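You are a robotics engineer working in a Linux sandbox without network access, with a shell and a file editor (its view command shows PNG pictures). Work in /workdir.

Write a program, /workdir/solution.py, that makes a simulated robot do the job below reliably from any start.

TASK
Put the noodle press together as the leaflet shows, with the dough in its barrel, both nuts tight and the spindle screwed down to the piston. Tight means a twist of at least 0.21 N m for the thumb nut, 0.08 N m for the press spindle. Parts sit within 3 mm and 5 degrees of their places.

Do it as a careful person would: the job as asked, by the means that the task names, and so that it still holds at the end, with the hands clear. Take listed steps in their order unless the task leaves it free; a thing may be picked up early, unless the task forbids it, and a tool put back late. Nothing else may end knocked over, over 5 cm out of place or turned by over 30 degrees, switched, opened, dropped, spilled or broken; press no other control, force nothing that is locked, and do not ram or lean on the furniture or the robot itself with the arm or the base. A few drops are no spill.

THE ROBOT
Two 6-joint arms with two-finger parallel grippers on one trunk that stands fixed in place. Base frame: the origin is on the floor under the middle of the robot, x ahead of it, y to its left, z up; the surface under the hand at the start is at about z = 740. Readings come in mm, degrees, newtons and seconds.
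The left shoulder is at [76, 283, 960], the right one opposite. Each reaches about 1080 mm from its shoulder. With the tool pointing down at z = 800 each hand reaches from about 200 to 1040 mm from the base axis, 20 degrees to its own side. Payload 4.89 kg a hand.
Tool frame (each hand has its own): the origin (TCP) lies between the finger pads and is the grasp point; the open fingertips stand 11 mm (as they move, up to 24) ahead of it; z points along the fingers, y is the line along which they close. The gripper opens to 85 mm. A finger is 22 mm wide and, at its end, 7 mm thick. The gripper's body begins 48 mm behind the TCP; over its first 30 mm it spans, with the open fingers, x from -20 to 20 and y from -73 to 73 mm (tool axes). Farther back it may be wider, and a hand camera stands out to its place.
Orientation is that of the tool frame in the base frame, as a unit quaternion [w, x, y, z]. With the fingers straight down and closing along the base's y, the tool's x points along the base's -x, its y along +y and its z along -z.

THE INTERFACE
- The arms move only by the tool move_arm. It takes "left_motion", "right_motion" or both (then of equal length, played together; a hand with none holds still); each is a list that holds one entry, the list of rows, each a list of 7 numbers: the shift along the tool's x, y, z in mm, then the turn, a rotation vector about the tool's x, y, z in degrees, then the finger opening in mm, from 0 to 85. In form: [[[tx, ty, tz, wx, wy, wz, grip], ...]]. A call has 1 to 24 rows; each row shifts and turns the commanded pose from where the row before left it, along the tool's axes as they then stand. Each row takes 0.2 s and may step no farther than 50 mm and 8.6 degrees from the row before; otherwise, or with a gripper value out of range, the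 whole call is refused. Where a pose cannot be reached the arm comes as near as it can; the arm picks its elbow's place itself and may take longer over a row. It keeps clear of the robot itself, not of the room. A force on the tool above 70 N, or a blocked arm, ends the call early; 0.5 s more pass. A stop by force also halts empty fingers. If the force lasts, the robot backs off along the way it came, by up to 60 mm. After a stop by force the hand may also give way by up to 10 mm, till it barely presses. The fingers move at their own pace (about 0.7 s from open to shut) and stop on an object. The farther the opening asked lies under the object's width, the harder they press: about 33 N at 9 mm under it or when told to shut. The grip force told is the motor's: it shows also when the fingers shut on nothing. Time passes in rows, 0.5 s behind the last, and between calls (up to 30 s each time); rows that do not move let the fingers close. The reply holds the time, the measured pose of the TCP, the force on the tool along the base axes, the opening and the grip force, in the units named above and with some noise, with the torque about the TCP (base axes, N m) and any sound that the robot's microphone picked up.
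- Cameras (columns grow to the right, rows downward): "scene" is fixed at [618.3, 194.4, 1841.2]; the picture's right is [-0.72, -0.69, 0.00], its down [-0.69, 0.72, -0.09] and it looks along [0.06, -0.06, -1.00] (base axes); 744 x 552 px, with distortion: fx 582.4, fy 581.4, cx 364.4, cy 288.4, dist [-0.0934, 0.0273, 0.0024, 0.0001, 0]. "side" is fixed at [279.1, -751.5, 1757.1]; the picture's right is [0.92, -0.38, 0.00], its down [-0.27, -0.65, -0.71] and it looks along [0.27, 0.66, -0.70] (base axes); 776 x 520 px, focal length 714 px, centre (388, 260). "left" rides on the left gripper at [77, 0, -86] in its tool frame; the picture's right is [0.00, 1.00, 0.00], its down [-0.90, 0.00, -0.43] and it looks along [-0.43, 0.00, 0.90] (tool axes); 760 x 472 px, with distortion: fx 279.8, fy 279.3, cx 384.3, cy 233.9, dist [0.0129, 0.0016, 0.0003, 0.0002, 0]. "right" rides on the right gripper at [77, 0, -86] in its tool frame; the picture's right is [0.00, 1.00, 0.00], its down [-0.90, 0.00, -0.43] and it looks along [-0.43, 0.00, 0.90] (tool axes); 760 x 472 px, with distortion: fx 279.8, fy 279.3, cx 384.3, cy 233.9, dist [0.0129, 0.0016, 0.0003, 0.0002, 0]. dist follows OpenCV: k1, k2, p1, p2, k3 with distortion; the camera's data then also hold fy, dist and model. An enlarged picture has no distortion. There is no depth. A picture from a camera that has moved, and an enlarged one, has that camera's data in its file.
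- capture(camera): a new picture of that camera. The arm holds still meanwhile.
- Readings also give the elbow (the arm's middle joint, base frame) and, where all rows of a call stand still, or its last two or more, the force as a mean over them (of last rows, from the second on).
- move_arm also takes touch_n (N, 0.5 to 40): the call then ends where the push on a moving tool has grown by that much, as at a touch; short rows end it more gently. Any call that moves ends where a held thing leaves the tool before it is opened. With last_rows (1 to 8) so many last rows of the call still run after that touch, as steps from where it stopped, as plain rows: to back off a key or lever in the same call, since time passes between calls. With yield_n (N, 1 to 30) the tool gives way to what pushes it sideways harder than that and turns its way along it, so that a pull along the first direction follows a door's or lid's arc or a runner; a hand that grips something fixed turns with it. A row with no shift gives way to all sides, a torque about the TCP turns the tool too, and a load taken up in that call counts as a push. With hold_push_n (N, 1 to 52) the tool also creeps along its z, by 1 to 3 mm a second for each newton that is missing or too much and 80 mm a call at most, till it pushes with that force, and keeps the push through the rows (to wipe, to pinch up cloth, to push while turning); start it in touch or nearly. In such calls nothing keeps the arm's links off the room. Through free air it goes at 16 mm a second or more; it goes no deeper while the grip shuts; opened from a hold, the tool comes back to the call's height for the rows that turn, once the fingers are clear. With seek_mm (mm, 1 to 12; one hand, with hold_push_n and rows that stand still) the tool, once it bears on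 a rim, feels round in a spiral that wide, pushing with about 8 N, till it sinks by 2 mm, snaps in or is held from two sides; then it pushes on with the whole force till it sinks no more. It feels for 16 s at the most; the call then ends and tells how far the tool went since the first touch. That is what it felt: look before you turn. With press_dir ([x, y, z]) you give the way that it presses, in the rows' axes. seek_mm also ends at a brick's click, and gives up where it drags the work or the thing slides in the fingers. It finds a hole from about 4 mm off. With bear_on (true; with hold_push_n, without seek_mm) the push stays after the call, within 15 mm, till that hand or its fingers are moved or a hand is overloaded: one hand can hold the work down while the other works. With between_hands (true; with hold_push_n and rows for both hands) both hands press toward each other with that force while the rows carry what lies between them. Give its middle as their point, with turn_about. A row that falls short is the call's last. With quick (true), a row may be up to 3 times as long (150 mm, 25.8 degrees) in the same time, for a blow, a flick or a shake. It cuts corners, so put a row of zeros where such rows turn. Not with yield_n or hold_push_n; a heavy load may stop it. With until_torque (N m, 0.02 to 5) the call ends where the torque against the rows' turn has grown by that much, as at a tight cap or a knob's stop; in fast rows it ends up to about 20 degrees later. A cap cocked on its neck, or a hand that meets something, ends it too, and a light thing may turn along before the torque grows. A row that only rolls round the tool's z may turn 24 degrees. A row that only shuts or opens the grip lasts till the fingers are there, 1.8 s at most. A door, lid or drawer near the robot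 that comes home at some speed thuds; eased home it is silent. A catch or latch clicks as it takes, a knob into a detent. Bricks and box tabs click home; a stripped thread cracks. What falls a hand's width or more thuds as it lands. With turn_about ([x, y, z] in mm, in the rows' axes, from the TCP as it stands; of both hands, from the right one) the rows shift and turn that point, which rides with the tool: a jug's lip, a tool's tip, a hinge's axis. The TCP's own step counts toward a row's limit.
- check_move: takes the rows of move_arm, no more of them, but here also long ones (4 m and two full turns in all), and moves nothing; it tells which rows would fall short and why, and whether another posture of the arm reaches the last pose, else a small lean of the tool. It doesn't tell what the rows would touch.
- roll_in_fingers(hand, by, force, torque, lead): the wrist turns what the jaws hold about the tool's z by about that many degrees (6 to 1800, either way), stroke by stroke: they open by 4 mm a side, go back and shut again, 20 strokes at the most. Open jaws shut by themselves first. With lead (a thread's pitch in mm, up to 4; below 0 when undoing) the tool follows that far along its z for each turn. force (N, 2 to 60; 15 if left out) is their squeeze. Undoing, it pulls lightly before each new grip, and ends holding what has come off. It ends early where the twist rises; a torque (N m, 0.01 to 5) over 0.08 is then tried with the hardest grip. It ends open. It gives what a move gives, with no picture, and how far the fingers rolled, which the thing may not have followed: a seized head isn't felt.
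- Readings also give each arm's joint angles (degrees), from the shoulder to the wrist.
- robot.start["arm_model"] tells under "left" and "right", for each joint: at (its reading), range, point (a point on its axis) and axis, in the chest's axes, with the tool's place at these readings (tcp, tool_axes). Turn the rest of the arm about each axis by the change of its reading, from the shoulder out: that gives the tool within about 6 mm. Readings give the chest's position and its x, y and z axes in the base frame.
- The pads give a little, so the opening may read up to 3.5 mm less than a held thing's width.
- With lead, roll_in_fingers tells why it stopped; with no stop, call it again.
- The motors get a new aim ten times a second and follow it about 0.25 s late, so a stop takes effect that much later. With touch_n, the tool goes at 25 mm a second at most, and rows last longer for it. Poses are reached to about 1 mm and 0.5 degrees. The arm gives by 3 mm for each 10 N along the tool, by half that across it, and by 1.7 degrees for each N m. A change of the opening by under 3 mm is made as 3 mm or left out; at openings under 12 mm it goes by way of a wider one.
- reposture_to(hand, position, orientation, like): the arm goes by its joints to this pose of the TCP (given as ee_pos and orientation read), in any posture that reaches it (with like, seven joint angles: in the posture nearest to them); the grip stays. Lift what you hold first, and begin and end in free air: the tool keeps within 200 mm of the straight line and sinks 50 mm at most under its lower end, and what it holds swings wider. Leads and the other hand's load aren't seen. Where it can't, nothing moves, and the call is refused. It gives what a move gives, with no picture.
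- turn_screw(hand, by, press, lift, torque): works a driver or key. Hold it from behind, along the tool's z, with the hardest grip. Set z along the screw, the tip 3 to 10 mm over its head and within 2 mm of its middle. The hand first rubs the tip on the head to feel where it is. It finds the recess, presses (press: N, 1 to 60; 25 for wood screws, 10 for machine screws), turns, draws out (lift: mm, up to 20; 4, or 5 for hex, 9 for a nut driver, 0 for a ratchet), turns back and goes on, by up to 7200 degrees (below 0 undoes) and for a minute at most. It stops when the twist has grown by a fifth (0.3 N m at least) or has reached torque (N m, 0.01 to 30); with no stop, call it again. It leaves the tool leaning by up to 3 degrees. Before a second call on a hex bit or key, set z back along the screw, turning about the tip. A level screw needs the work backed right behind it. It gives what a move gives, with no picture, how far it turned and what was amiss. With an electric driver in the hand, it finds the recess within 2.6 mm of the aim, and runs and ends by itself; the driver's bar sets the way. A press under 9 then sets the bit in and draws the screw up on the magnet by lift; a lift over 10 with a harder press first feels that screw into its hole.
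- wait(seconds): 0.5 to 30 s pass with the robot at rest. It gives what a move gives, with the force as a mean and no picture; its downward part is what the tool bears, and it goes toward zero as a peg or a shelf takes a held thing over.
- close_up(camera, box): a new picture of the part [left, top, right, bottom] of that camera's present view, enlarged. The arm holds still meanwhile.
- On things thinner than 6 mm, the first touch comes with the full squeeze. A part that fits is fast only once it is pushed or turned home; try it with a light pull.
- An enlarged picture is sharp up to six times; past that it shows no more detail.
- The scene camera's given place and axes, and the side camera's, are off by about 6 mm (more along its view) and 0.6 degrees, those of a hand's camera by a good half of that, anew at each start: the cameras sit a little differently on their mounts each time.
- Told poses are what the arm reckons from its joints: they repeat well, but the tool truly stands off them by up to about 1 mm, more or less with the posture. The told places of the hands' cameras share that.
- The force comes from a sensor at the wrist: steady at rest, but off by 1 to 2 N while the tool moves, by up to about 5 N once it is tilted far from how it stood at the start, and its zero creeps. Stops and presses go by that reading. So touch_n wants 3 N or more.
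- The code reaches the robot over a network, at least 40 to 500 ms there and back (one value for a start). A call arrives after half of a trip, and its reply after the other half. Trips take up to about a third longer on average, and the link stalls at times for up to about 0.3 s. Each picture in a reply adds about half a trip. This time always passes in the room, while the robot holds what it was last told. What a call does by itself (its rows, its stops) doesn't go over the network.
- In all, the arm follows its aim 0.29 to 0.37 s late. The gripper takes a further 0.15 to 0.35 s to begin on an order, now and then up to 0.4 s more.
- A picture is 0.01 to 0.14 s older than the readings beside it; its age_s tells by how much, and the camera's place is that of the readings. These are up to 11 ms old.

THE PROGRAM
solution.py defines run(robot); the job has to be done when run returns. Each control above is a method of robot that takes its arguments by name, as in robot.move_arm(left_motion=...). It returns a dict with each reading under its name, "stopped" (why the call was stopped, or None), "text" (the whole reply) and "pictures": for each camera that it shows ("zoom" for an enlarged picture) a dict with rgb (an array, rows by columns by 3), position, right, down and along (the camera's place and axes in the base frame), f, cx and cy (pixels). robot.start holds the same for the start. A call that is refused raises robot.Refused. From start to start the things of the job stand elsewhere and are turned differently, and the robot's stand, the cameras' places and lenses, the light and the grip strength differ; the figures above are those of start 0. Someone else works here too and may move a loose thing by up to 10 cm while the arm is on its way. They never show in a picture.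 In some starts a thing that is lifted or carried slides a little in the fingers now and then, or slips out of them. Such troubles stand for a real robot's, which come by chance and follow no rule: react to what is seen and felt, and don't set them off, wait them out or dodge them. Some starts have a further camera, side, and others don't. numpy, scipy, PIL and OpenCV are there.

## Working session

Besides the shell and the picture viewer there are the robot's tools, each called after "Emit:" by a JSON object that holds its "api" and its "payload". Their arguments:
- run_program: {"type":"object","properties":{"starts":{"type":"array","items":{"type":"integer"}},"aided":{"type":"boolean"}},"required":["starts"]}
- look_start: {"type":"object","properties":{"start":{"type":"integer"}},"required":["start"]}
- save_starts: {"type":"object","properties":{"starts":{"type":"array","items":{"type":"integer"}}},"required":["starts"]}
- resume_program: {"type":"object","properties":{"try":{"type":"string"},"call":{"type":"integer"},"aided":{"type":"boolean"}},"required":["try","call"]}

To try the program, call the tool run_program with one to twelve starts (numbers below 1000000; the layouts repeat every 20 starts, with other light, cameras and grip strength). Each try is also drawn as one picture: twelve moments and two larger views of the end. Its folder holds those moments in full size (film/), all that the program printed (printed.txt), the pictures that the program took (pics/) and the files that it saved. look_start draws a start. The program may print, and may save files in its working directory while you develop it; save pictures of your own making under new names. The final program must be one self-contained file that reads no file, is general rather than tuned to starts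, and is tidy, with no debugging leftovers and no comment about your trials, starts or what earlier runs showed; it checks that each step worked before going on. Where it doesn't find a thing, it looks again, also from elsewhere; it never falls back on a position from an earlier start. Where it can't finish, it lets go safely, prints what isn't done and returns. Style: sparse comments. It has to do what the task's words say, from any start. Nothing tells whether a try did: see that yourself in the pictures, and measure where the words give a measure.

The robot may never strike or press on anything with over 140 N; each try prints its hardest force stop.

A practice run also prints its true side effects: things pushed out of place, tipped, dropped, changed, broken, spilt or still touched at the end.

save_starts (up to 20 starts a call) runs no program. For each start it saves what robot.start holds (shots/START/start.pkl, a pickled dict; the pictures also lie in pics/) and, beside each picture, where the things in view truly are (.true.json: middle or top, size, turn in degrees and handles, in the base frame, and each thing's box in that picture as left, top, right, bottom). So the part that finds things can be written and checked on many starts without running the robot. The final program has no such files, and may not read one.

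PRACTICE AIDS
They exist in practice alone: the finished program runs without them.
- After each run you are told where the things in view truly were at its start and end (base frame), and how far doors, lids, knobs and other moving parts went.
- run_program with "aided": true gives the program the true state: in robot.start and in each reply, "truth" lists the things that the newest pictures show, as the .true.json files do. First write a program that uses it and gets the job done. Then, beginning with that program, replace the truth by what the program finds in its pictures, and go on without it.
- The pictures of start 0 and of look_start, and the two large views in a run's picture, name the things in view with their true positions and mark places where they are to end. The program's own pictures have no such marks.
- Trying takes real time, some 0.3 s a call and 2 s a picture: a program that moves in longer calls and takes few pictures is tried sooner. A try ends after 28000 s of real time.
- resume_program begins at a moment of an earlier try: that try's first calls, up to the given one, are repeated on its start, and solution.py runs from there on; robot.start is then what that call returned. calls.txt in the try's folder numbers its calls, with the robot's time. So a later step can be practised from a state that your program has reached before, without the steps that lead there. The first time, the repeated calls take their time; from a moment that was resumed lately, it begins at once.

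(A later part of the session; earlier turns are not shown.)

```bash
cd /workdir && cat src/80_job.py
```

```text
# ---------------------------------------------------------------- the job

LOOKOUTS = [(-110, 0), (0, -150), (0, 150), (110, 0), *itertools.product((-130, 130, 340), (-400, 400))]


class Job:
    def __init__(self, robot):
        link = Link(robot)
        self.hands = [Hand(link, side) for side in INWARD]
        self.world = World(link, self.hands)
        self.doubted, self.calibrated = set(), False

    def carry_out(self, step):
        """Tries a step until it has worked, looking at everything anew after each setback."""
        self.doubted.clear()
        for setbacks in range(10):
            try:
                if setbacks or not self.calibrated:
                    self.survey()
                self.advance(step, whim=setbacks)
                return True
            except (Setback, ValueError) as setback:
                print(f"{step.kind}: {setback}")
        return False

    def advance(self, step, whim):
        world, rounds = self.world, itertools.count()
        while not world.mounted(step):
            if next(rounds) == 4:
                raise Setback("no grip leads to its place")
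            thing = self.choose(step)
            plan = self.study(thing, step, whim)
            if plan.grip is None:
                self.drag(plan, thing)
            else:
                mouth = raised(world.goal(step), step.slide + 15)[:3, 3] - thing.pose[:3, 3]
                self.pick(plan, thing, max(LIFT, mouth[2] * (norm(mouth[:2]) < 12)))
                if plan.final:
                    self.insert(plan, step)
                else:
                    self.put_down(plan.hand, plan.goal, plan.release)
            self.travel(plan.hand, post(world, plan.hand.side))
        if step.kind in THREADS:
            self.tighten(world.mounted(step))

    def travel(self, hand, goal):
        hand.follow(route(self.world, hand, goal))
        hand.check_load()
        if norm((hand.pose - goal)[:3, 3]) > 8 or norm(rotvec(inv(hand.pose) @ goal)) > 4:
            raise Setback(f"the {hand.side} hand did not get through")

    def nearest(self, point):
        return min(self.hands, key=lambda hand: norm(point - arm_base(hand.side)))

    def withdraw(self):
        """Puts down what the hands hold and takes them away from the table."""
        for hand in sorted(self.hands, key=lambda hand: -hand.pose[0, 3]):
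            if hand.load:
                self.put_down(hand, *Planner(self.world, hand.load.thing, [hand]).way_down())
            if self.world.spots is None:
                hand.line(raised(hand.pose, max(0, 1060 - hand.pose[2, 3])))
            self.travel(hand, parking(hand.side))

    def survey(self):
        world = self.world
        self.withdraw()
        picture = world.overhead()
        self.calibrated &= world.follow_press(picture)
        world.refresh(picture, world.loose())
        if not self.calibrated:
            self.calibrate()
        for hand in self.hands:
            self.travel(hand, post(world, hand.side))

    def calibrate(self):
        """Finds from several views of the foot where it stands and how the cameras sit on the hands."""
        world, foot, shots = self.world, self.world.foot, []
        marks = foot.shape.points[:60]
        for k, hand in enumerate(self.hands):
            eyes = []
            for yaw in (-100, 100, 0):
                like = at(turn(z=yaw) @ DOWN, foot.middle + 150 * UP)
                self.travel(hand, viewpoint(world, hand, foot, like, eyes))
                picture = world.snap(hand, foot.points, 30)
                found = refit(foot, [picture], [15, 15, 5, 0.7, 0.7, 2], world.press()[1:])
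                if found.score < CONVINCING:
                    raise Setback("the foot is not where it seemed to be")
                eyes.append(picture.pose[:3, 3])
                shots.append((k, picture.gripper[0], apply(inv(picture.pose) @ found.pose, marks)))
            self.travel(hand, post(world, hand.side))

        def model(x):
            errors = x[4:].reshape(2, 9) * [3, 3, 3, 0.3, 0.3, 0.3, 0.6, 0.6, 0.6]
            pose = foot.pose @ shift(*x[:3] * [20, 20, 0.3]) @ turn(z=2 * x[3])
            return pose, MOUNT @ nudges(errors[:, :6]), errors[:, 6:]

        def misses(x):
            pose, mounts, biases = model(x)
            return np.r_[x, np.ravel([apply(shift(*biases[k]) @ tool @ mounts[k], seen) - apply(pose, marks)
                                      for k, tool, seen in shots]) * 0.7]

        pose, mounts, biases = model(least_squares(misses, np.zeros(22)).x)
        for hand, mount, bias in zip(self.hands, mounts, biases):
            hand.mount, hand.bias = mount, hand.bias + bias
        world.recentre(pose @ inv(foot.pose))
        self.calibrated = True

    def search(self, thing):
        """Looks for a thing with the hands' cameras, first round the press and then all over the table."""
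        world = self.world
        for offset in LOOKOUTS:
            spot = world.spots[norm(world.spots[:, :2] - world.foot.middle[:2] - offset, axis=1).argmin()]
            hand = self.nearest(spot)
            with suppress(Setback):
                self.travel(hand, viewpoint(world, hand, Thing("rest", shift(*spot)), at(DOWN, spot + 150 * UP)))
                world.find(thing, world.snap(hand))
            self.travel(hand, post(world, hand.side))
            if thing.pose is not None:
                return
        raise Setback("it is nowhere to be seen")

    def choose(self, step):
        things = [thing for thing in self.world.loose() if thing.kind == step.kind]
        if all(thing.pose is None for thing in things):
            self.search(things[0])
        return min((thing for thing in things if thing.pose is not None),
                   key=lambda thing: norm(thing.middle - self.world.goal(step)[:3, 3]))

    def glance(self, hand, target):
        """Makes sure that the things round the target are still where they were."""
        world = self.world
        picture = world.snap(hand)
        for thing in set(world.loose()) & set(world.standing()):
            others = world.standing(thing)
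            if (norm(thing.middle - target.middle) < thing.shape.radius + 130
                    and visibility(picture, thing, others) > 0.6):
                found = fit([thing], [picture], [5, 5, 0, 0, 0, 1.5], others, finest=0.6)
                if found.score > CONVINCING:
                    thing.place(found.pose)
                elif found.score < DOUBTFUL and thing not in self.doubted:
                    self.doubted.add(thing)
                    raise Setback(f"the {thing.kind} is not where it was")

    def inspect(self, hand, thing):
        pictures, like = [], at(DOWN, thing.middle + 100 * UP)
        hand.grip(85)
        for _ in range(2):
            like = viewpoint(self.world, hand, thing, like, [picture.pose[:3, 3] for picture in pictures])
            self.travel(hand, like)
            if not pictures:
                self.glance(hand, thing)
            pictures.append(self.world.snap(hand, thing.points, 40 if thing.strayed else 15))
        self.world.measure(thing, pictures)

    def study(self, thing, step, whim):
        world, hand = self.world, self.nearest(thing.middle)
        self.inspect(hand, thing)
        plan = Planner(world, thing, [hand], whim).direct(thing.pose, step)
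        if plan.cost < 16:
            return plan
        self.travel(hand, post(world, hand.side))
        return Planner(world, thing, self.hands, whim).plan(step)

    def drag(self, plan, thing):
        hand = plan.hand
        hand.grip(0)
        self.travel(hand, backed(plan.tool))
        if hand.feel(backed(plan.tool, -5), 4) and (hand.pose - plan.tool)[2, 3] < 5:
            hand.line(plan.goal @ inv(thing.pose) @ hand.pose, 4.0, hold_push_n=7)
            thing.place(plan.goal)
        thing.strayed = True
        hand.line(backed(hand.pose), 15.0)

    def pick(self, plan, thing, rise):
        world, hand = self.world, plan.hand
        hand.grip(plan.opening)
        self.travel(hand, backed(plan.tool))
        found = fit([thing], [world.snap(hand, thing.points, 10)], [1.2, 1.2, 0, 0, 0, 0.3], world.standing(thing))
        if found.score < CONVINCING:
            raise Setback("it is no longer where it was")
        tool = found.pose @ inv(thing.pose) @ plan.tool
        thing.place(found.pose)
        hand.line(backed(tool, APPROACH - 5))
        hand.feel(tool, 4)
        if norm((hand.pose - tool)[:3, 3]) > 3:
            hand.line(backed(tool))
            raise Setback("the fingers met something")
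        hand.aim(tool, np.zeros(3))
        if thing.kind == "dough":
            hand.clasp(plan.width)
        else:
            hand.grip(0)
        hand.load = Load(thing, plan.grip, plan.width)
        if not hand.holds():
            self.let_go(hand, plan.opening)
            raise Setback("the fingers missed it")
        thing.place(None)
        hand.feel(raised(tool, rise), 12)
        hand.check_load()
        if hand.pose[2, 3] < tool[2, 3] + rise - 5:
            hand.feel(tool, 12)
            self.let_go(hand, plan.opening)
            raise Setback("it caught on something")

    def let_go(self, hand, opening):
        hand.load.thing.place(hand.pose @ inv(hand.load.grip))
        hand.load = None
        hand.grip(opening)
        hand.line(backed(hand.pose), 15.0)

    def put_down(self, hand, goal, opening):
        tool = goal @ hand.load.grip
        self.travel(hand, raised(tool, LIFT))
        hand.feel(raised(tool, -1.5), 4)
        hand.load.thing.strayed = True
        self.let_go(hand, opening)

    def line_up(self, hand, goal):
        """Sees how the thing sits in the fingers, brings it to the goal, and gives the tool's pose for that."""
        world, kind = self.world, hand.load.thing.kind
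        for _ in range(3):
            ghost, press = Thing(kind, hand.pose @ inv(hand.load.grip)), world.press()
            pictures = world.watch(hand, ghost)
            found = refit(ghost, pictures, [1.5, 0.7, 1.5, 0.7, 1.5, 0.7], press, hand.pose)
            rolling = 6 * np.abs(hand.load.grip[2, :3])
            slid = refit(ghost, pictures, [7, 1.5, 7, *rolling + [2, 10, 3]], press, hand.pose)
            if slid.score > found.score + 0.02:
                found = slid
            if found.score < DOUBTFUL:
                raise Setback("it has shifted in the fingers")
            hand.load, goal = hand.load._replace(grip=inv(found.pose) @ hand.pose), seated(kind, goal, found.pose)
            hand.line(goal @ hand.load.grip, 10.0)
            hand.check_load()
            if norm(apply(goal - found.pose, ghost.shape.points), axis=1).max() < 4:
                break
        return goal @ hand.load.grip

    def insert(self, plan, step):
        """Puts the held thing in its place. If it gets out of sight there, a look from elsewhere decides."""
        hand, thing, proud = plan.hand, plan.hand.load.thing, step.short * (step.kind in THREADS)
        try:
            self.guide(plan, step.slide - step.short)
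            self.let_go(hand, plan.release)
            self.confirm(hand, thing, step, proud)
        except Setback:
            if hand.load or thing.pose is not None or apart(hand.pose, plan.goal @ plan.grip) > 90:
                raise
            hand.grip(plan.release)
            eye = hand.view(hand.pose).pose[:3, 3]
            self.travel(hand, post(self.world, hand.side))
            thing.place(raised(plan.goal, proud - step.short))
            self.travel(hand, viewpoint(self.world, hand, thing, at(DOWN, thing.middle + 100 * UP), [eye]))
            self.confirm(hand, thing, step, proud)

    def guide(self, plan, depth):
        hand, above = plan.hand, raised(plan.goal, depth + 25)
        self.travel(hand, above @ plan.grip)
        for _ in range(4):
            tool = self.line_up(hand, above)
            hand.aim(raised(tool, -20), inv(hand.load.grip)[:3, 3])
            hand.check_load()
            if self.lower(hand, tool[2, 3] - 25 - depth, depth):
                return
            hand.line(raised(hand.pose, (tool - hand.pose)[2, 3]), 10.0)
            hand.check_load()
        raise Setback("it does not go in")

    def lower(self, hand, height, depth):
        """Slides the held thing home, giving way where it rubs, and tells whether it got there."""
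        for force in (5, 8, 11):
            push = hand.reading("wrist_force")
            hand.feel(raised(hand.pose, height - 1 - hand.pose[2, 3]), force)
            left = hand.pose[2, 3] - height
            if left < 2.5 or not hand.holds():
                return True
            if left > depth - 3:
                return False
            hand.line(shift(*0.25 * (hand.reading("wrist_force") - push)[:2].clip(-6, 6), 1.5) @ hand.pose)
        return left < 6

    def confirm(self, hand, thing, step, proud=0):
        """Checks that a thing that was let go sits in its place, or no more than so many mm proud of it."""
        world, goal = self.world, seated(step.kind, self.world.goal(step), thing.pose)
        pictures = world.watch(hand, thing)
        thing.step = None
        press = world.press()
        found = refit(Thing(thing.kind, raised(goal, proud)), pictures, [1, 1, 1.5, 0.7, 0.7, 3], press)
        stuck = refit(thing, pictures, [3, 3, 6, 4, 4, 8], press)
        if stuck.score > found.score + 0.04:
            found = stuck
        x, y, z = (inv(goal) @ found.pose)[:3, 3]
        if found.score < CONVINCING:
            thing.lose()
            raise Setback("it is not to be seen in its place")
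        if np.hypot(x, y) > 3 or not -3 < z < proud + 2.8 or lean(found.pose) > 4.5:
            thing.place(found.pose)
            raise Setback("it does not sit right")
        thing.place(spun(raised(goal, z.clip(0, proud)), found.pose) if step.kind in THREADS else goal)
        thing.step = step

    def take_hold(self, hand, thing, seat):
        """Sets the open fingers round a screwed thing with the wrist wound back, and gives the wrist's roll."""
        thread, grip = THREADS[thing.kind], grip_of(HOLDS[thing.kind][-1])
        tools = [pose @ grip for pose in spins(spun(seat, thing.pose), SPIN.get(thing.kind))]
        tool = max((T for T in tools if spare(hand.side, T) > 0), key=lambda T: posture(hand.side, T)[5])
        roll = posture(hand.side, tool)[5]
        if norm((hand.pose - tool)[:3, 3]) > 20:
            self.travel(hand, backed(tool))
        else:
            if thread.lift:
                hand.line(backed(hand.pose, thread.lift))
            hand.roll(posture(hand.side, hand.pose)[5] - roll)
        if hand.pose[2, 3] > tool[2, 3] + 5 and hand.feel(tool, 5):
            hand.line(backed(tool))
            raise Setback("the fingers met something")
        hand.aim(tool, np.zeros(3))
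        return roll

    def tighten(self, thing):
        """Runs a screwed thing down in strokes, then turns on by degrees until the twist is safely reached."""
        thread, hold, hand = THREADS[thing.kind], HOLDS[thing.kind][-1], self.nearest(thing.middle)
        seat = raised(self.world.goal(thing.step), 2)
        free_run = 360 * (thing.pose[2, 3] - seat[2, 3]) / thread.pitch
        snug, tight, margin = False, False, 0.09
        hand.grip(hold.width + 14)
        for _ in range(24):
            stroke = self.take_hold(hand, thing, seat) - thread.end
            slack = hand.twist() if snug else 0
            hand.grip(0)
            if abs(hand.width - hold.width) > 5:
                break
            if snug:
                for _ in range(16):
                    hand.roll(3, pitch=thread.pitch)
                    if tight := hand.twist() - slack > thread.twist + margin:
                        break
                snug, margin = False, max(margin - 0.03, 0.03)
            else:
                hand.line(backed(hand.pose, -0.8))
                snug = hand.roll(stroke, 24.0 if free_run > stroke else 14.0, thread.pitch, until_torque=0.09)
                free_run -= stroke
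            thing.place(spun(thing.pose, hand.pose @ inv(grip_of(hold))))
            if tight:
                break
            hand.grip(hold.width + 14)
        hand.grip(hold.width + 14)
        hand.line(backed(hand.pose), 15.0)
        self.confirm(hand, thing, thing.step, 0 if tight else thing.step.short)
        if not tight:
            raise Setback("it does not get tight")
        self.travel(hand, post(self.world, hand.side))

    def finish(self):
        try:
            self.withdraw()
        except Setback as setback:
            print(f"The hands stay over the table: {setback}")
            for hand in self.hands:
                if hand.load:
                    hand.feel(raised(hand.pose, self.world.height - hand.pose[2, 3]), 4)
                    self.let_go(hand, hand.load.width + 9)


def run(robot):
    job = Job(robot)
    missing = [step.kind for step in itertools.dropwhile(job.carry_out, STEPS)]
    job.finish()
    print("Not done: " + ", ".join(missing) if missing else "The noodle press is put together.")
```

```bash
cd /workdir && cat src/70_plan.py src/20_parts.py
```

```text
# ---------------------------------------------------------------- planning

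CLEAR, APPROACH, LIFT, CRUISE = 18.0, 60.0, 45.0, 115.0


def raised(T, by):
    return shift(z=by) @ T


def backed(tool, by=APPROACH):
    return tool @ shift(z=-by)


def parking(side):
    return at(DOWN, (220, -300 * INWARD[side], 1060))


def post(world, side):
    """Where an idle hand waits, out of the other's way and with its camera on the press."""
    outward = -INWARD[side]
    wrist = np.array([350, outward * np.clip(outward * world.foot.middle[1] + 400, 330, 470), 1290])
    return shift(*wrist) @ turn(z=heading(world.foot.middle - wrist)) @ turn(y=-38) @ DOWN @ shift(z=TOOL_LENGTH)


def leg(side, A, B):
    """Poses from A to B, one a row, that start and end gently and turn the wrist the way its joints allow."""
    a, b = posture(side, A), posture(side, B)

    def pose(share):
        return at(joint_frames(side, a + share * (b - a))[-1], A[:3, 3] + share * (B - A)[:3, 3])

    turning = 8 * max(norm(rotvec(inv(pose(k / 8)) @ pose((k + 1) / 8))) for k in range(8))
    rows = np.arange(int(max(norm((B - A)[:3, 3]) / 40, turning / 8)) + 3)
    pace = np.minimum(rows, rows[::-1]).clip(0, 2) + 1
    return [pose(share) for share in np.cumsum(pace) / pace.sum()] if apart(A, B) + abs((B - A)[2, 3]) > 0.5 else []


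def route(world, hand, goal):
    """A free way to the goal: up, across as low as is safe, and down."""
    start, side, load = hand.pose, hand.side, hand.load

    def room(tool):
        return np.array([world.gaps(hand, tool, hand.span).min(),
                         world.load_gap(load.thing.shape, tool @ inv(load.grip)) if load else FAR])

    def free(tool):
        need = np.min([gap - 1.5 + 0.1 * apart(tool, end) for end, gap in ends], axis=0)
        limit = min(-6, spare(side, start) - 1 + 0.1 * apart(tool, start))
        return spare(side, tool) > limit and (room(tool) >= need.clip(-14, CLEAR)).all()

    def aloft(tool, level):
        lowest = -gripper_reach(tool, hand.span, -UP)
        if load:
            lowest = min(lowest, apply(tool @ inv(load.grip), load.thing.shape.points)[:, 2].min())
        tool = raised(tool, max(0, world.height + level - lowest))
        inward = unit(arm_base(side) - tool[:3, 3]) * [1, 1, 0]
        nearer = (shift(*way * inward) @ tool for way in range(0, 150, 15))
        return next((T for T in nearer if spare(side, T) > -3), tool)

    ends = [(end, room(end).clip(max=CLEAR - 6)) for end in (start, goal)]
    levels = ([0] if apart(start, goal) < 200 else []) + list(CRUISE + np.arange(0, 240, 30))
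    for sway, by_hub, level in itertools.product(range(0, 120, 8), (False, True), levels):
        up, over = (aloft(shift(*DICE.normal(0, sway, 2)) @ end, level) for end in (start, goal))
        hub = DICE.normal((520, -250 * INWARD[side], 1120), sway)
        stops = [start, up, *[at(up, hub), at(over, hub)] * by_hub, over, goal]
        if all(map(free, stops[1:])):
            poses = [pose for A, B in itertools.pairwise(stops) for pose in leg(side, A, B)]
            if all(map(free, poses)) and all(free(between(A, B, 0.5)) for A, B in itertools.pairwise(poses)):
                return poses
    raise Setback(f"the {side} hand has no free way")


def viewpoint(world, hand, thing, like, eyes=()):
    """A pose, not far from the given one, that shows the thing from another side than the eyes do."""
    rays = [apply(turn(z=around) @ turn(y=slant), UP) for around in range(0, 360, 30) for slant in (15, 30, 45)]
    rays = [ray for ray in rays if all(ray @ unit(eye - thing.middle) < 0.8 for eye in eyes)]
    options, others = [], world.standing(thing)
    for attitude in (at(like, 0), *(turn(z=yaw) @ DOWN for yaw in range(0, 360, 60))):
        for ray, farther in itertools.product(rays, (0, 60, 140)):
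            eye = thing.middle + ray * (165 + 0.7 * thing.shape.radius + farther)
            tool = at(attitude, eye - (attitude @ hand.mount)[:3, 3])
            options.append((effort(hand.side, like, tool) + norm(rotvec(inv(like) @ tool)) / 40 + farther / 100, tool))
    best = (np.inf, None)
    for cost, tool in sorted(options, key=lambda option: option[0]):
        if cost < best[0] and spare(hand.side, tool) > 0 and world.gaps(hand, tool, hand.span).min() > CLEAR + 4:
            cost += 8 * (1 - visibility(hand.view(tool), thing, others))
            best = min(best, (cost, tool), key=lambda option: option[0])
    if best[1] is None:
        raise Setback(f"the {hand.side} hand cannot get a view of the {thing.kind}")
    return best[1]


def grip_of(hold, yaw=0, tilt=0):
    return turn(z=yaw) @ hold.frame @ turn(y=tilt) @ DOWN @ shift(z=hold.depth - fingertip(hold.width))


Plan = namedtuple("Plan", "cost hand tool grip width opening goal release final", defaults=[None] * 7 + [True])


class Planner:
    """Chooses the hand and the grip that take a thing to a goal."""

    def __init__(self, world, thing, hands, whim=0.0):
        self.world, self.thing, self.hands, self.stances = world, thing, hands, {}
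        self.ways = sorted(((hold.cost + abs(abs(tilt) - hold.tilts[0]) / 20 + whim * DICE.random(), hold, tilt)
                            for hold in HOLDS[thing.kind] for tilt in {s * t for t in hold.tilts for s in (1, -1)}),
                           key=lambda way: way[0])

    def stance(self, hand, tool, width, rise):
        """The cost of gripping or letting go at this pose, and the opening for it."""
        key = (hand.side, width, rise, *tool.round(2).flat)
        if key not in self.stances:
            self.stances[key] = min((extra + self.crowding(hand, tool, width + play, rise), width + play)
                                    for play, extra in ((18, 0), (9, 1.5)))
        return self.stances[key]

    def crowding(self, hand, tool, opening, rise):
        cost = 0
        for pose in (tool, raised(tool, rise), backed(tool), backed(tool, 25), raised(tool, 20)):
            if spare(hand.side, pose) < 0 or (gaps := self.world.gaps(hand, pose, opening, self.thing)).min() < 1.5:
                return np.inf
            cost = max(cost, 4 * np.exp(-gaps / 5).sum())
        return cost

    def too_low(self, tool, width):
        return np.ceil(max(self.world.height + 1.9 + gripper_reach(tool, width, -UP), 0))

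    def grips(self, pose, hold, tilt):
        """Tool poses and grips with a cost, slid along the pads where that is needed to spare the table."""
        for start, yaw in itertools.product(both_ways(self.thing.kind, pose), hold.turns):
            grip = grip_of(hold, yaw, tilt)
            up = (start @ grip)[2, :3] * [1, 0, 1]
            slide = self.too_low(start @ grip, hold.width) * up / (up @ up + 1e-9)
            grip = grip @ shift(*slide)
            if (abs(slide[0]) < 8.5 and 0 <= -slide[2] <= hold.depth - 1.5 + abs(slide[0]) / 2
                    and gripper_gap(grip, hold.width + 9, self.thing.shape.points) >= 1):
                yield start @ grip, grip, norm(slide) / 3

    def transfer(self, pose, goals, rise):
        best, limit = Plan(np.inf), np.inf
        for (base, hold, tilt), hand in itertools.product(self.ways, self.hands):
            if base > limit:
                break
            reach = norm((pose[:3, 3] - arm_base(hand.side))[:2]) / 200
            for tool, grip, extra in self.grips(pose, hold, tilt):
                cost, opening = self.stance(hand, tool, hold.width, LIFT)
                cost += base + reach + extra + 0.2 * effort(hand.side, hand.pose, backed(tool))
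                for goal in goals:
                    if cost < best.cost and (fall := self.too_low(goal @ grip, hold.width)) <= 12:
                        goal = raised(goal, fall)
                        more, release = self.stance(hand, goal @ grip, hold.width, rise)
                        if cost + more < best.cost:
                            more += fall / 2 + 0.2 * effort(hand.side, tool, goal @ grip)
                        if cost + more < best.cost:
                            best = Plan(cost + more, hand, tool, grip, hold.width, opening, goal, release)
                            limit = min(limit, base + 2.1)
        return best

    def resting_places(self):
        """Poses in which the thing could be put down on the table, each with the turns that are as good."""
        kind = self.thing.kind
        for attitude, spot in itertools.product(RESTS.get(kind, [UPRIGHT]), self.world.free_spots(self.thing)):
            for yaw in range(0, SPIN.get(kind, 1) if attitude is UPRIGHT else 360, 30):
                yield spins(resting(kind, turn(z=yaw) @ attitude, spot), SPIN.get(kind))

    def direct(self, pose, step):
        goals = spins(raised(self.world.goal(step), step.short), None if step.kind in THREADS else SPIN.get(step.kind))
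        return self.transfer(pose, goals, step.slide - step.short + 35)

    def plan(self, step):
        """The way to the thing's place, or else to a spot on the table where it lies better."""
        plan, detours = self.direct(self.thing.pose, step), []
        if plan.hand:
            return plan
        for places in self.resting_places():
            plan = self.transfer(self.thing.pose, places, LIFT)._replace(final=False)
            if plan.hand and self.direct(plan.goal, step).hand:
                return plan
            detours += [plan] if plan.hand else []
        return detours[0] if detours else self.drag()

    def drag(self):
        """Where shut fingertips can bear on a hemmed-in thing, and where they can slide it to have more room."""
        world, thing, others = self.world, self.thing, self.world.standing(self.thing)
        cloud = cKDTree(np.vstack([other.points for other in others] + [world.clutter])[:, :2])
        crest = thing.points[thing.points[:, 2] > thing.points[:, 2].max() - 1]
        top, least = min(crest, key=lambda point: norm(point - thing.middle)), min(separation(thing, others) - 1, 3)
        ways = [apply(turn(z=angle), [length, 0, 0]) for angle in range(0, 360, 15) for length in (25, 50, 75)]
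        for way in sorted(ways, key=lambda way: np.exp(-cloud.query((thing.points + way)[::9, :2])[0] / 20).sum()):
            ghosts = [Thing(thing.kind, shift(*share * way) @ thing.pose) for share in np.linspace(0.15, 1, 7)]
            if world.inset(ghosts[-1].middle) > 50 and all(separation(ghost, others) > least for ghost in ghosts):
                tools = [shift(*top) @ turn(z=yaw) @ backed(DOWN, fingertip(0)) for yaw in range(0, 360, 30)]
                plans = [Plan(self.crowding(hand, tool, 0, 0) + self.crowding(hand, shift(*way) @ tool, 0, 0)
                              + effort(hand.side, hand.pose, tool), hand, tool, goal=ghosts[-1].pose, final=False)
                         for hand in self.hands for tool in tools]
                if (best := min(plans, key=lambda plan: plan.cost)).cost < np.inf:
                    return best
        raise Setback("the fingers cannot get at it")

    def way_down(self):
        """A place on the table for the thing as it is held, and the opening with which to let go."""
        hand, = self.hands
        _, grip, width = hand.load
        for height, places in itertools.product((0, 4, 15), self.resting_places()):
            stances = [self.stance(hand, raised(place, height) @ grip, width, LIFT) for place in places]
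            cost, opening = min(stances)
            if cost < np.inf:
                return raised(places[stances.index((cost, opening))], height), opening
        raise Setback("there is no room to put it down")


# ---------------------------------------------------------------- the things of the job

def rod(paint, radius, low, high, chamfer=0.0, frame=np.eye(4)):
    corners = [(radius - chamfer, low), (radius, low + chamfer), (radius, high - chamfer), (radius - chamfer, high)]
    return Lathe(paint, [(0, low), *dict.fromkeys(corners), (0, high)], frame)


COLUMN_OFFSET = 66.0
HOLDER_SOCKETS = (-70, -15, 15, 70)
COLUMN_HOLES = [(x, 10.8, 5.4, 1.1) for x in (-COLUMN_OFFSET, COLUMN_OFFSET)]
HANDLE = shift(z=79.6) @ turn(x=90)
SHAPES = {
    "foot": Shape(
        Slab("red", 190, 120, 0, 14, 26, bevel=0.6),
        Lathe("red", [(37.4, 14), (40.8, 14), (40.8, 17.7), (37.4, 17.7)]),
        *[Slab("red", 30, 30, 14, 38, 4.5, [(0, 18.5, 0, 1.3)], shift(x)) for x in (-COLUMN_OFFSET, COLUMN_OFFSET)]),
    "holder": Shape(Slab("wood", 210, 70, 0, 38, 6)),
    "rest": Shape(Slab("wood", 68, 20, 0, 6), *[Slab("wood", 12, 150, 0, 16, frame=shift(x)) for x in (-40, 40)]),
    "saucer": Shape(Lathe("green", [(0, 0), (28, 0), (42, 12), (28, 4), (0, 4)])),
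    "dish": Shape(Lathe("steel", [(0, 0), (34, 0), (46, 29), (44.8, 29), (33.2, 1.2), (0, 1.2)])),
    "column": Shape(Slab("steel", 18, 18, 0, 66), rod("steel", 5, 66, 180), rod("steel", 4, 180, 198)),
    "plate": Shape(Slab("light", 168, 56, 0, 8, 20.5, [*COLUMN_HOLES, (0, 40, 20, 1.3)])),
    "die": Shape(Lathe("brass", [(0, 0), (18.2, 0), (19.6, 1.4), (19.6, 8), (27, 8), (27, 21), (24, 21),
                                 (22.5, 19.5), (22.5, 12), (0, 12)])),
    "barrel": Shape(Lathe("steel", [(19, 0), (22, 0), (22, 58), (24.5, 58), (24.5, 62), (20.5, 62), (19, 60.5)])),
    "dough": Shape(Lathe("dough", [(0, 0), (13, 0), (16.5, 5), (16.5, 45), (13, 50), (0, 50)])),
    "piston": Shape(rod("light", 18.5, 0, 16, 1.5), rod("light", 9, 14, 36, 1.2)),
    "tube": Shape(Lathe("light", [(6.75, 0), (11, 0), (11, 94), (6.75, 94), (5.5, 92.7), (5.5, 1.3)])),
    "bar": Shape(Slab("red", 168, 32, 0, 12, 14, [*COLUMN_HOLES, (0, 15, 7.5, 0)]),
                 Lathe("brass", [(7.5, 12), (13.9, 12), (13.9, 22), (9, 22), (7.5, 20.5)])),
    "nut": Shape(Lathe("brass", [(5.5, 0), (9, 0), (9, 4), (4.2, 4), (4.2, 1.3)]),
                 Lathe("black", [(4.2, 4), (14.8, 4), (14.8, 17), (5.5, 17), (4.2, 15.7)])),
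    "spindle": Shape(rod("steel", 6.8, 0, 66, 1.2), rod("black", 14, 65, 92.3, 1.2),
                     rod("steel", 5, -32, 32, frame=HANDLE),
                     rod("black", 7.2, -51.3, -31, frame=HANDLE), rod("black", 7.2, 31, 51.3, frame=HANDLE)),
}

# The turn about its axis after which a thing looks the same again; the others are round.
SPIN = {"foot": 180, "holder": 180, "rest": 180, "column": 90, "plate": 180, "bar": 180, "spindle": 180}
REVERSIBLE = {"tube", "dough", "plate"}

# The ways in which a thing can rest, the usual one first, and those in which it may be put down to settle.
UPRIGHT, LYING, UPTURNED = np.eye(4), turn(y=90), turn(x=180)
ATTITUDES = {kind: [UPRIGHT] for kind in SHAPES} | {
    "dish": [UPRIGHT, UPTURNED], "column": [UPRIGHT, LYING], "die": [UPRIGHT, LYING, UPTURNED],
    "barrel": [UPRIGHT, turn(y=87.5), UPTURNED], "dough": [UPRIGHT, LYING], "tube": [UPRIGHT, LYING],
    "piston": [UPRIGHT, LYING, turn(y=115), UPTURNED], "nut": [UPRIGHT, LYING, UPTURNED],
    "bar": [UPRIGHT, turn(x=90), turn(y=172)], "spindle": [LYING, turn(y=50), UPTURNED]}
RESTS = {"column": [LYING], "spindle": [LYING], "barrel": ATTITUDES["barrel"][:2], "die": [UPRIGHT, turn(y=75)],
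         "bar": [UPRIGHT, turn(x=50), turn(x=90), turn(x=128)],
         **dict.fromkeys(["dough", "piston", "tube", "nut"], [UPRIGHT, LYING])}

# A way to hold a part: the frame between the pads, the width there, how far the fingertips reach past it,
# the turns about the part's axis and the tilts about the closing line that are possible, and a cost.
Hold = namedtuple("Hold", "frame width depth turns tilts cost")
ROUND, SQUARE, ENDS = range(0, 360, 15), range(0, 360, 90), (0, 180)
STEEP, ANY = (0, 15, 30), (0, 15, 30, 45, 60, 75, 90, 120, 135, 150, 180)
HOLDS = {
    "dish": [Hold(shift(0, 42, 22) @ turn(x=-22), 5, 10, ROUND, (0, 15), 0)],
    "column": [Hold(shift(z=165), 10, 15, ROUND, STEEP, 0), Hold(shift(z=56), 18, 3, SQUARE, (45, 60, 75, 90, 120), 2),
               Hold(shift(z=88), 10, 2, ROUND, (45, 60, 75, 90, 120), 4)],
    "plate": [*[Hold(shift(0, y, 4), 11, 6, ENDS, STEEP, 0) for y in (-22.5, 22.5)],
              Hold(shift(z=4), 56, 4, ENDS, STEEP, 4)],
    "die": [Hold(shift(z=15), 54, 4.5, ROUND, ANY, 0)],
    "barrel": [Hold(shift(z=58), 49, 17, ROUND, (0, 15), 0), Hold(shift(z=32), 44, 10, ROUND, ANY[3:], 2)],
    "dough": [Hold(shift(z=42), 33, 8, ROUND, ANY[:7], 0), Hold(shift(z=28), 33, 8, ROUND, ANY[:7], 1)],
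    "piston": [Hold(shift(z=28), 18, 8, ROUND, ANY[:7], 0), Hold(shift(z=9), 37, 6, ROUND, ANY, 2)],
    "tube": [Hold(shift(z=80), 22, 14, ROUND, ANY[:4], 0), Hold(shift(z=55), 22, 6, ROUND, ANY[3:8], 1)],
    "bar": [Hold(shift(z=6), 32, 4, ENDS, (*ANY[:4], 180), 0),
            *[Hold(shift(x, 0, 6), 32, 4, ENDS, ANY[:4], 3) for x in (-28, 28)],
            *[Hold(shift(x, 8 * y, 6) @ turn(x=-90 * y) @ turn(z=half), 12, 6, ENDS, STEEP, 3)
              for x in (-30, 30) for y in (-1, 1) for half in ENDS]],
    "nut": [Hold(shift(z=10.5), 30, 7.5, ROUND, ANY, 0)],
    "spindle": [Hold(shift(z=47), 14, 6.5, ENDS, (55, 70, 90, 110, 125), 0),
                Hold(shift(z=22), 14, 6.5, ENDS, (90, 110, 70), 6),
                *[Hold(HANDLE @ shift(z=40) @ turn(z=half), 14, 6.5, ENDS, (90, 70, 110), 5) for half in ENDS],
                Hold(shift(z=81) @ turn(z=90), 28, 4, ENDS, (0,), 0)],
}

# The leaflet's steps: the place along and above the foot, how far the part slides to get there,
# and how far above it the hand lets go.
Step = namedtuple("Step", "kind along height slide short")
STEPS = [Step("dish", 0, 14, 12, 0), *[Step("column", x, 14, 24, 0) for x in (COLUMN_OFFSET, -COLUMN_OFFSET)],
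         Step("plate", 0, 80, 132, 0), Step("die", 0, 80, 8, 0), Step("barrel", 0, 92, 9, 0),
         Step("dough", 0, 92, 62, 33), Step("piston", 0, 142, 12, 2),
         *[Step("tube", x, 88, 124, 0) for x in (-COLUMN_OFFSET, COLUMN_OFFSET)], Step("bar", 0, 182, 30, 0),
         *[Step("nut", x, 194, 18, 7) for x in (COLUMN_OFFSET, -COLUMN_OFFSET)], Step("spindle", 0, 178, 26, 16)]

# Pitch, the wrist's roll at the end of a stroke, the lift that frees the fingers, and the twist asked for in N m.
Thread = namedtuple("Thread", "pitch end lift twist")
THREADS = {"nut": Thread(1.25, -160, 0, 0.21), "spindle": Thread(4.0, -90, 32, 0.08)}


class Thing:
    def __init__(self, kind, pose=None):
        self.kind, self.shape, self.step = kind, SHAPES[kind], None
        self.strayed, self.decoys = False, []
        self.place(pose)

    def place(self, pose):
        self.pose = pose
        if pose is not None:
            self.points, self.middle = apply(pose, self.shape.points), apply(pose, self.shape.middle)

    def lose(self):
        self.pose, self.strayed = None, True


def both_ways(kind, pose):
    return [pose, pose @ shift(z=SHAPES[kind].high[2]) @ UPTURNED] if kind in REVERSIBLE else [pose]


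def spins(pose, period=None):
    return [pose @ turn(z=yaw) for yaw in range(0, 360, period or 15)]


def spun(pose, like, period=None):
    """The pose, turned about its axis to resemble another."""
    R = inv(pose) @ like
    angle = heading([R[0, 0] + R[1, 1], R[1, 0] - R[0, 1]])
    return pose @ turn(z=round(angle / period) * period if period else angle)


def aligned(kind, pose, like):
    return spun(max(both_ways(kind, pose), key=lambda T: T[:3, 2] @ like[:3, 2]), like, SPIN.get(kind))


def seated(kind, goal, like):
    """Of all the ways in which a thing can sit at the goal, the one nearest to a pose."""
    return spun(goal, like) if kind in THREADS else aligned(kind, goal, like)
```

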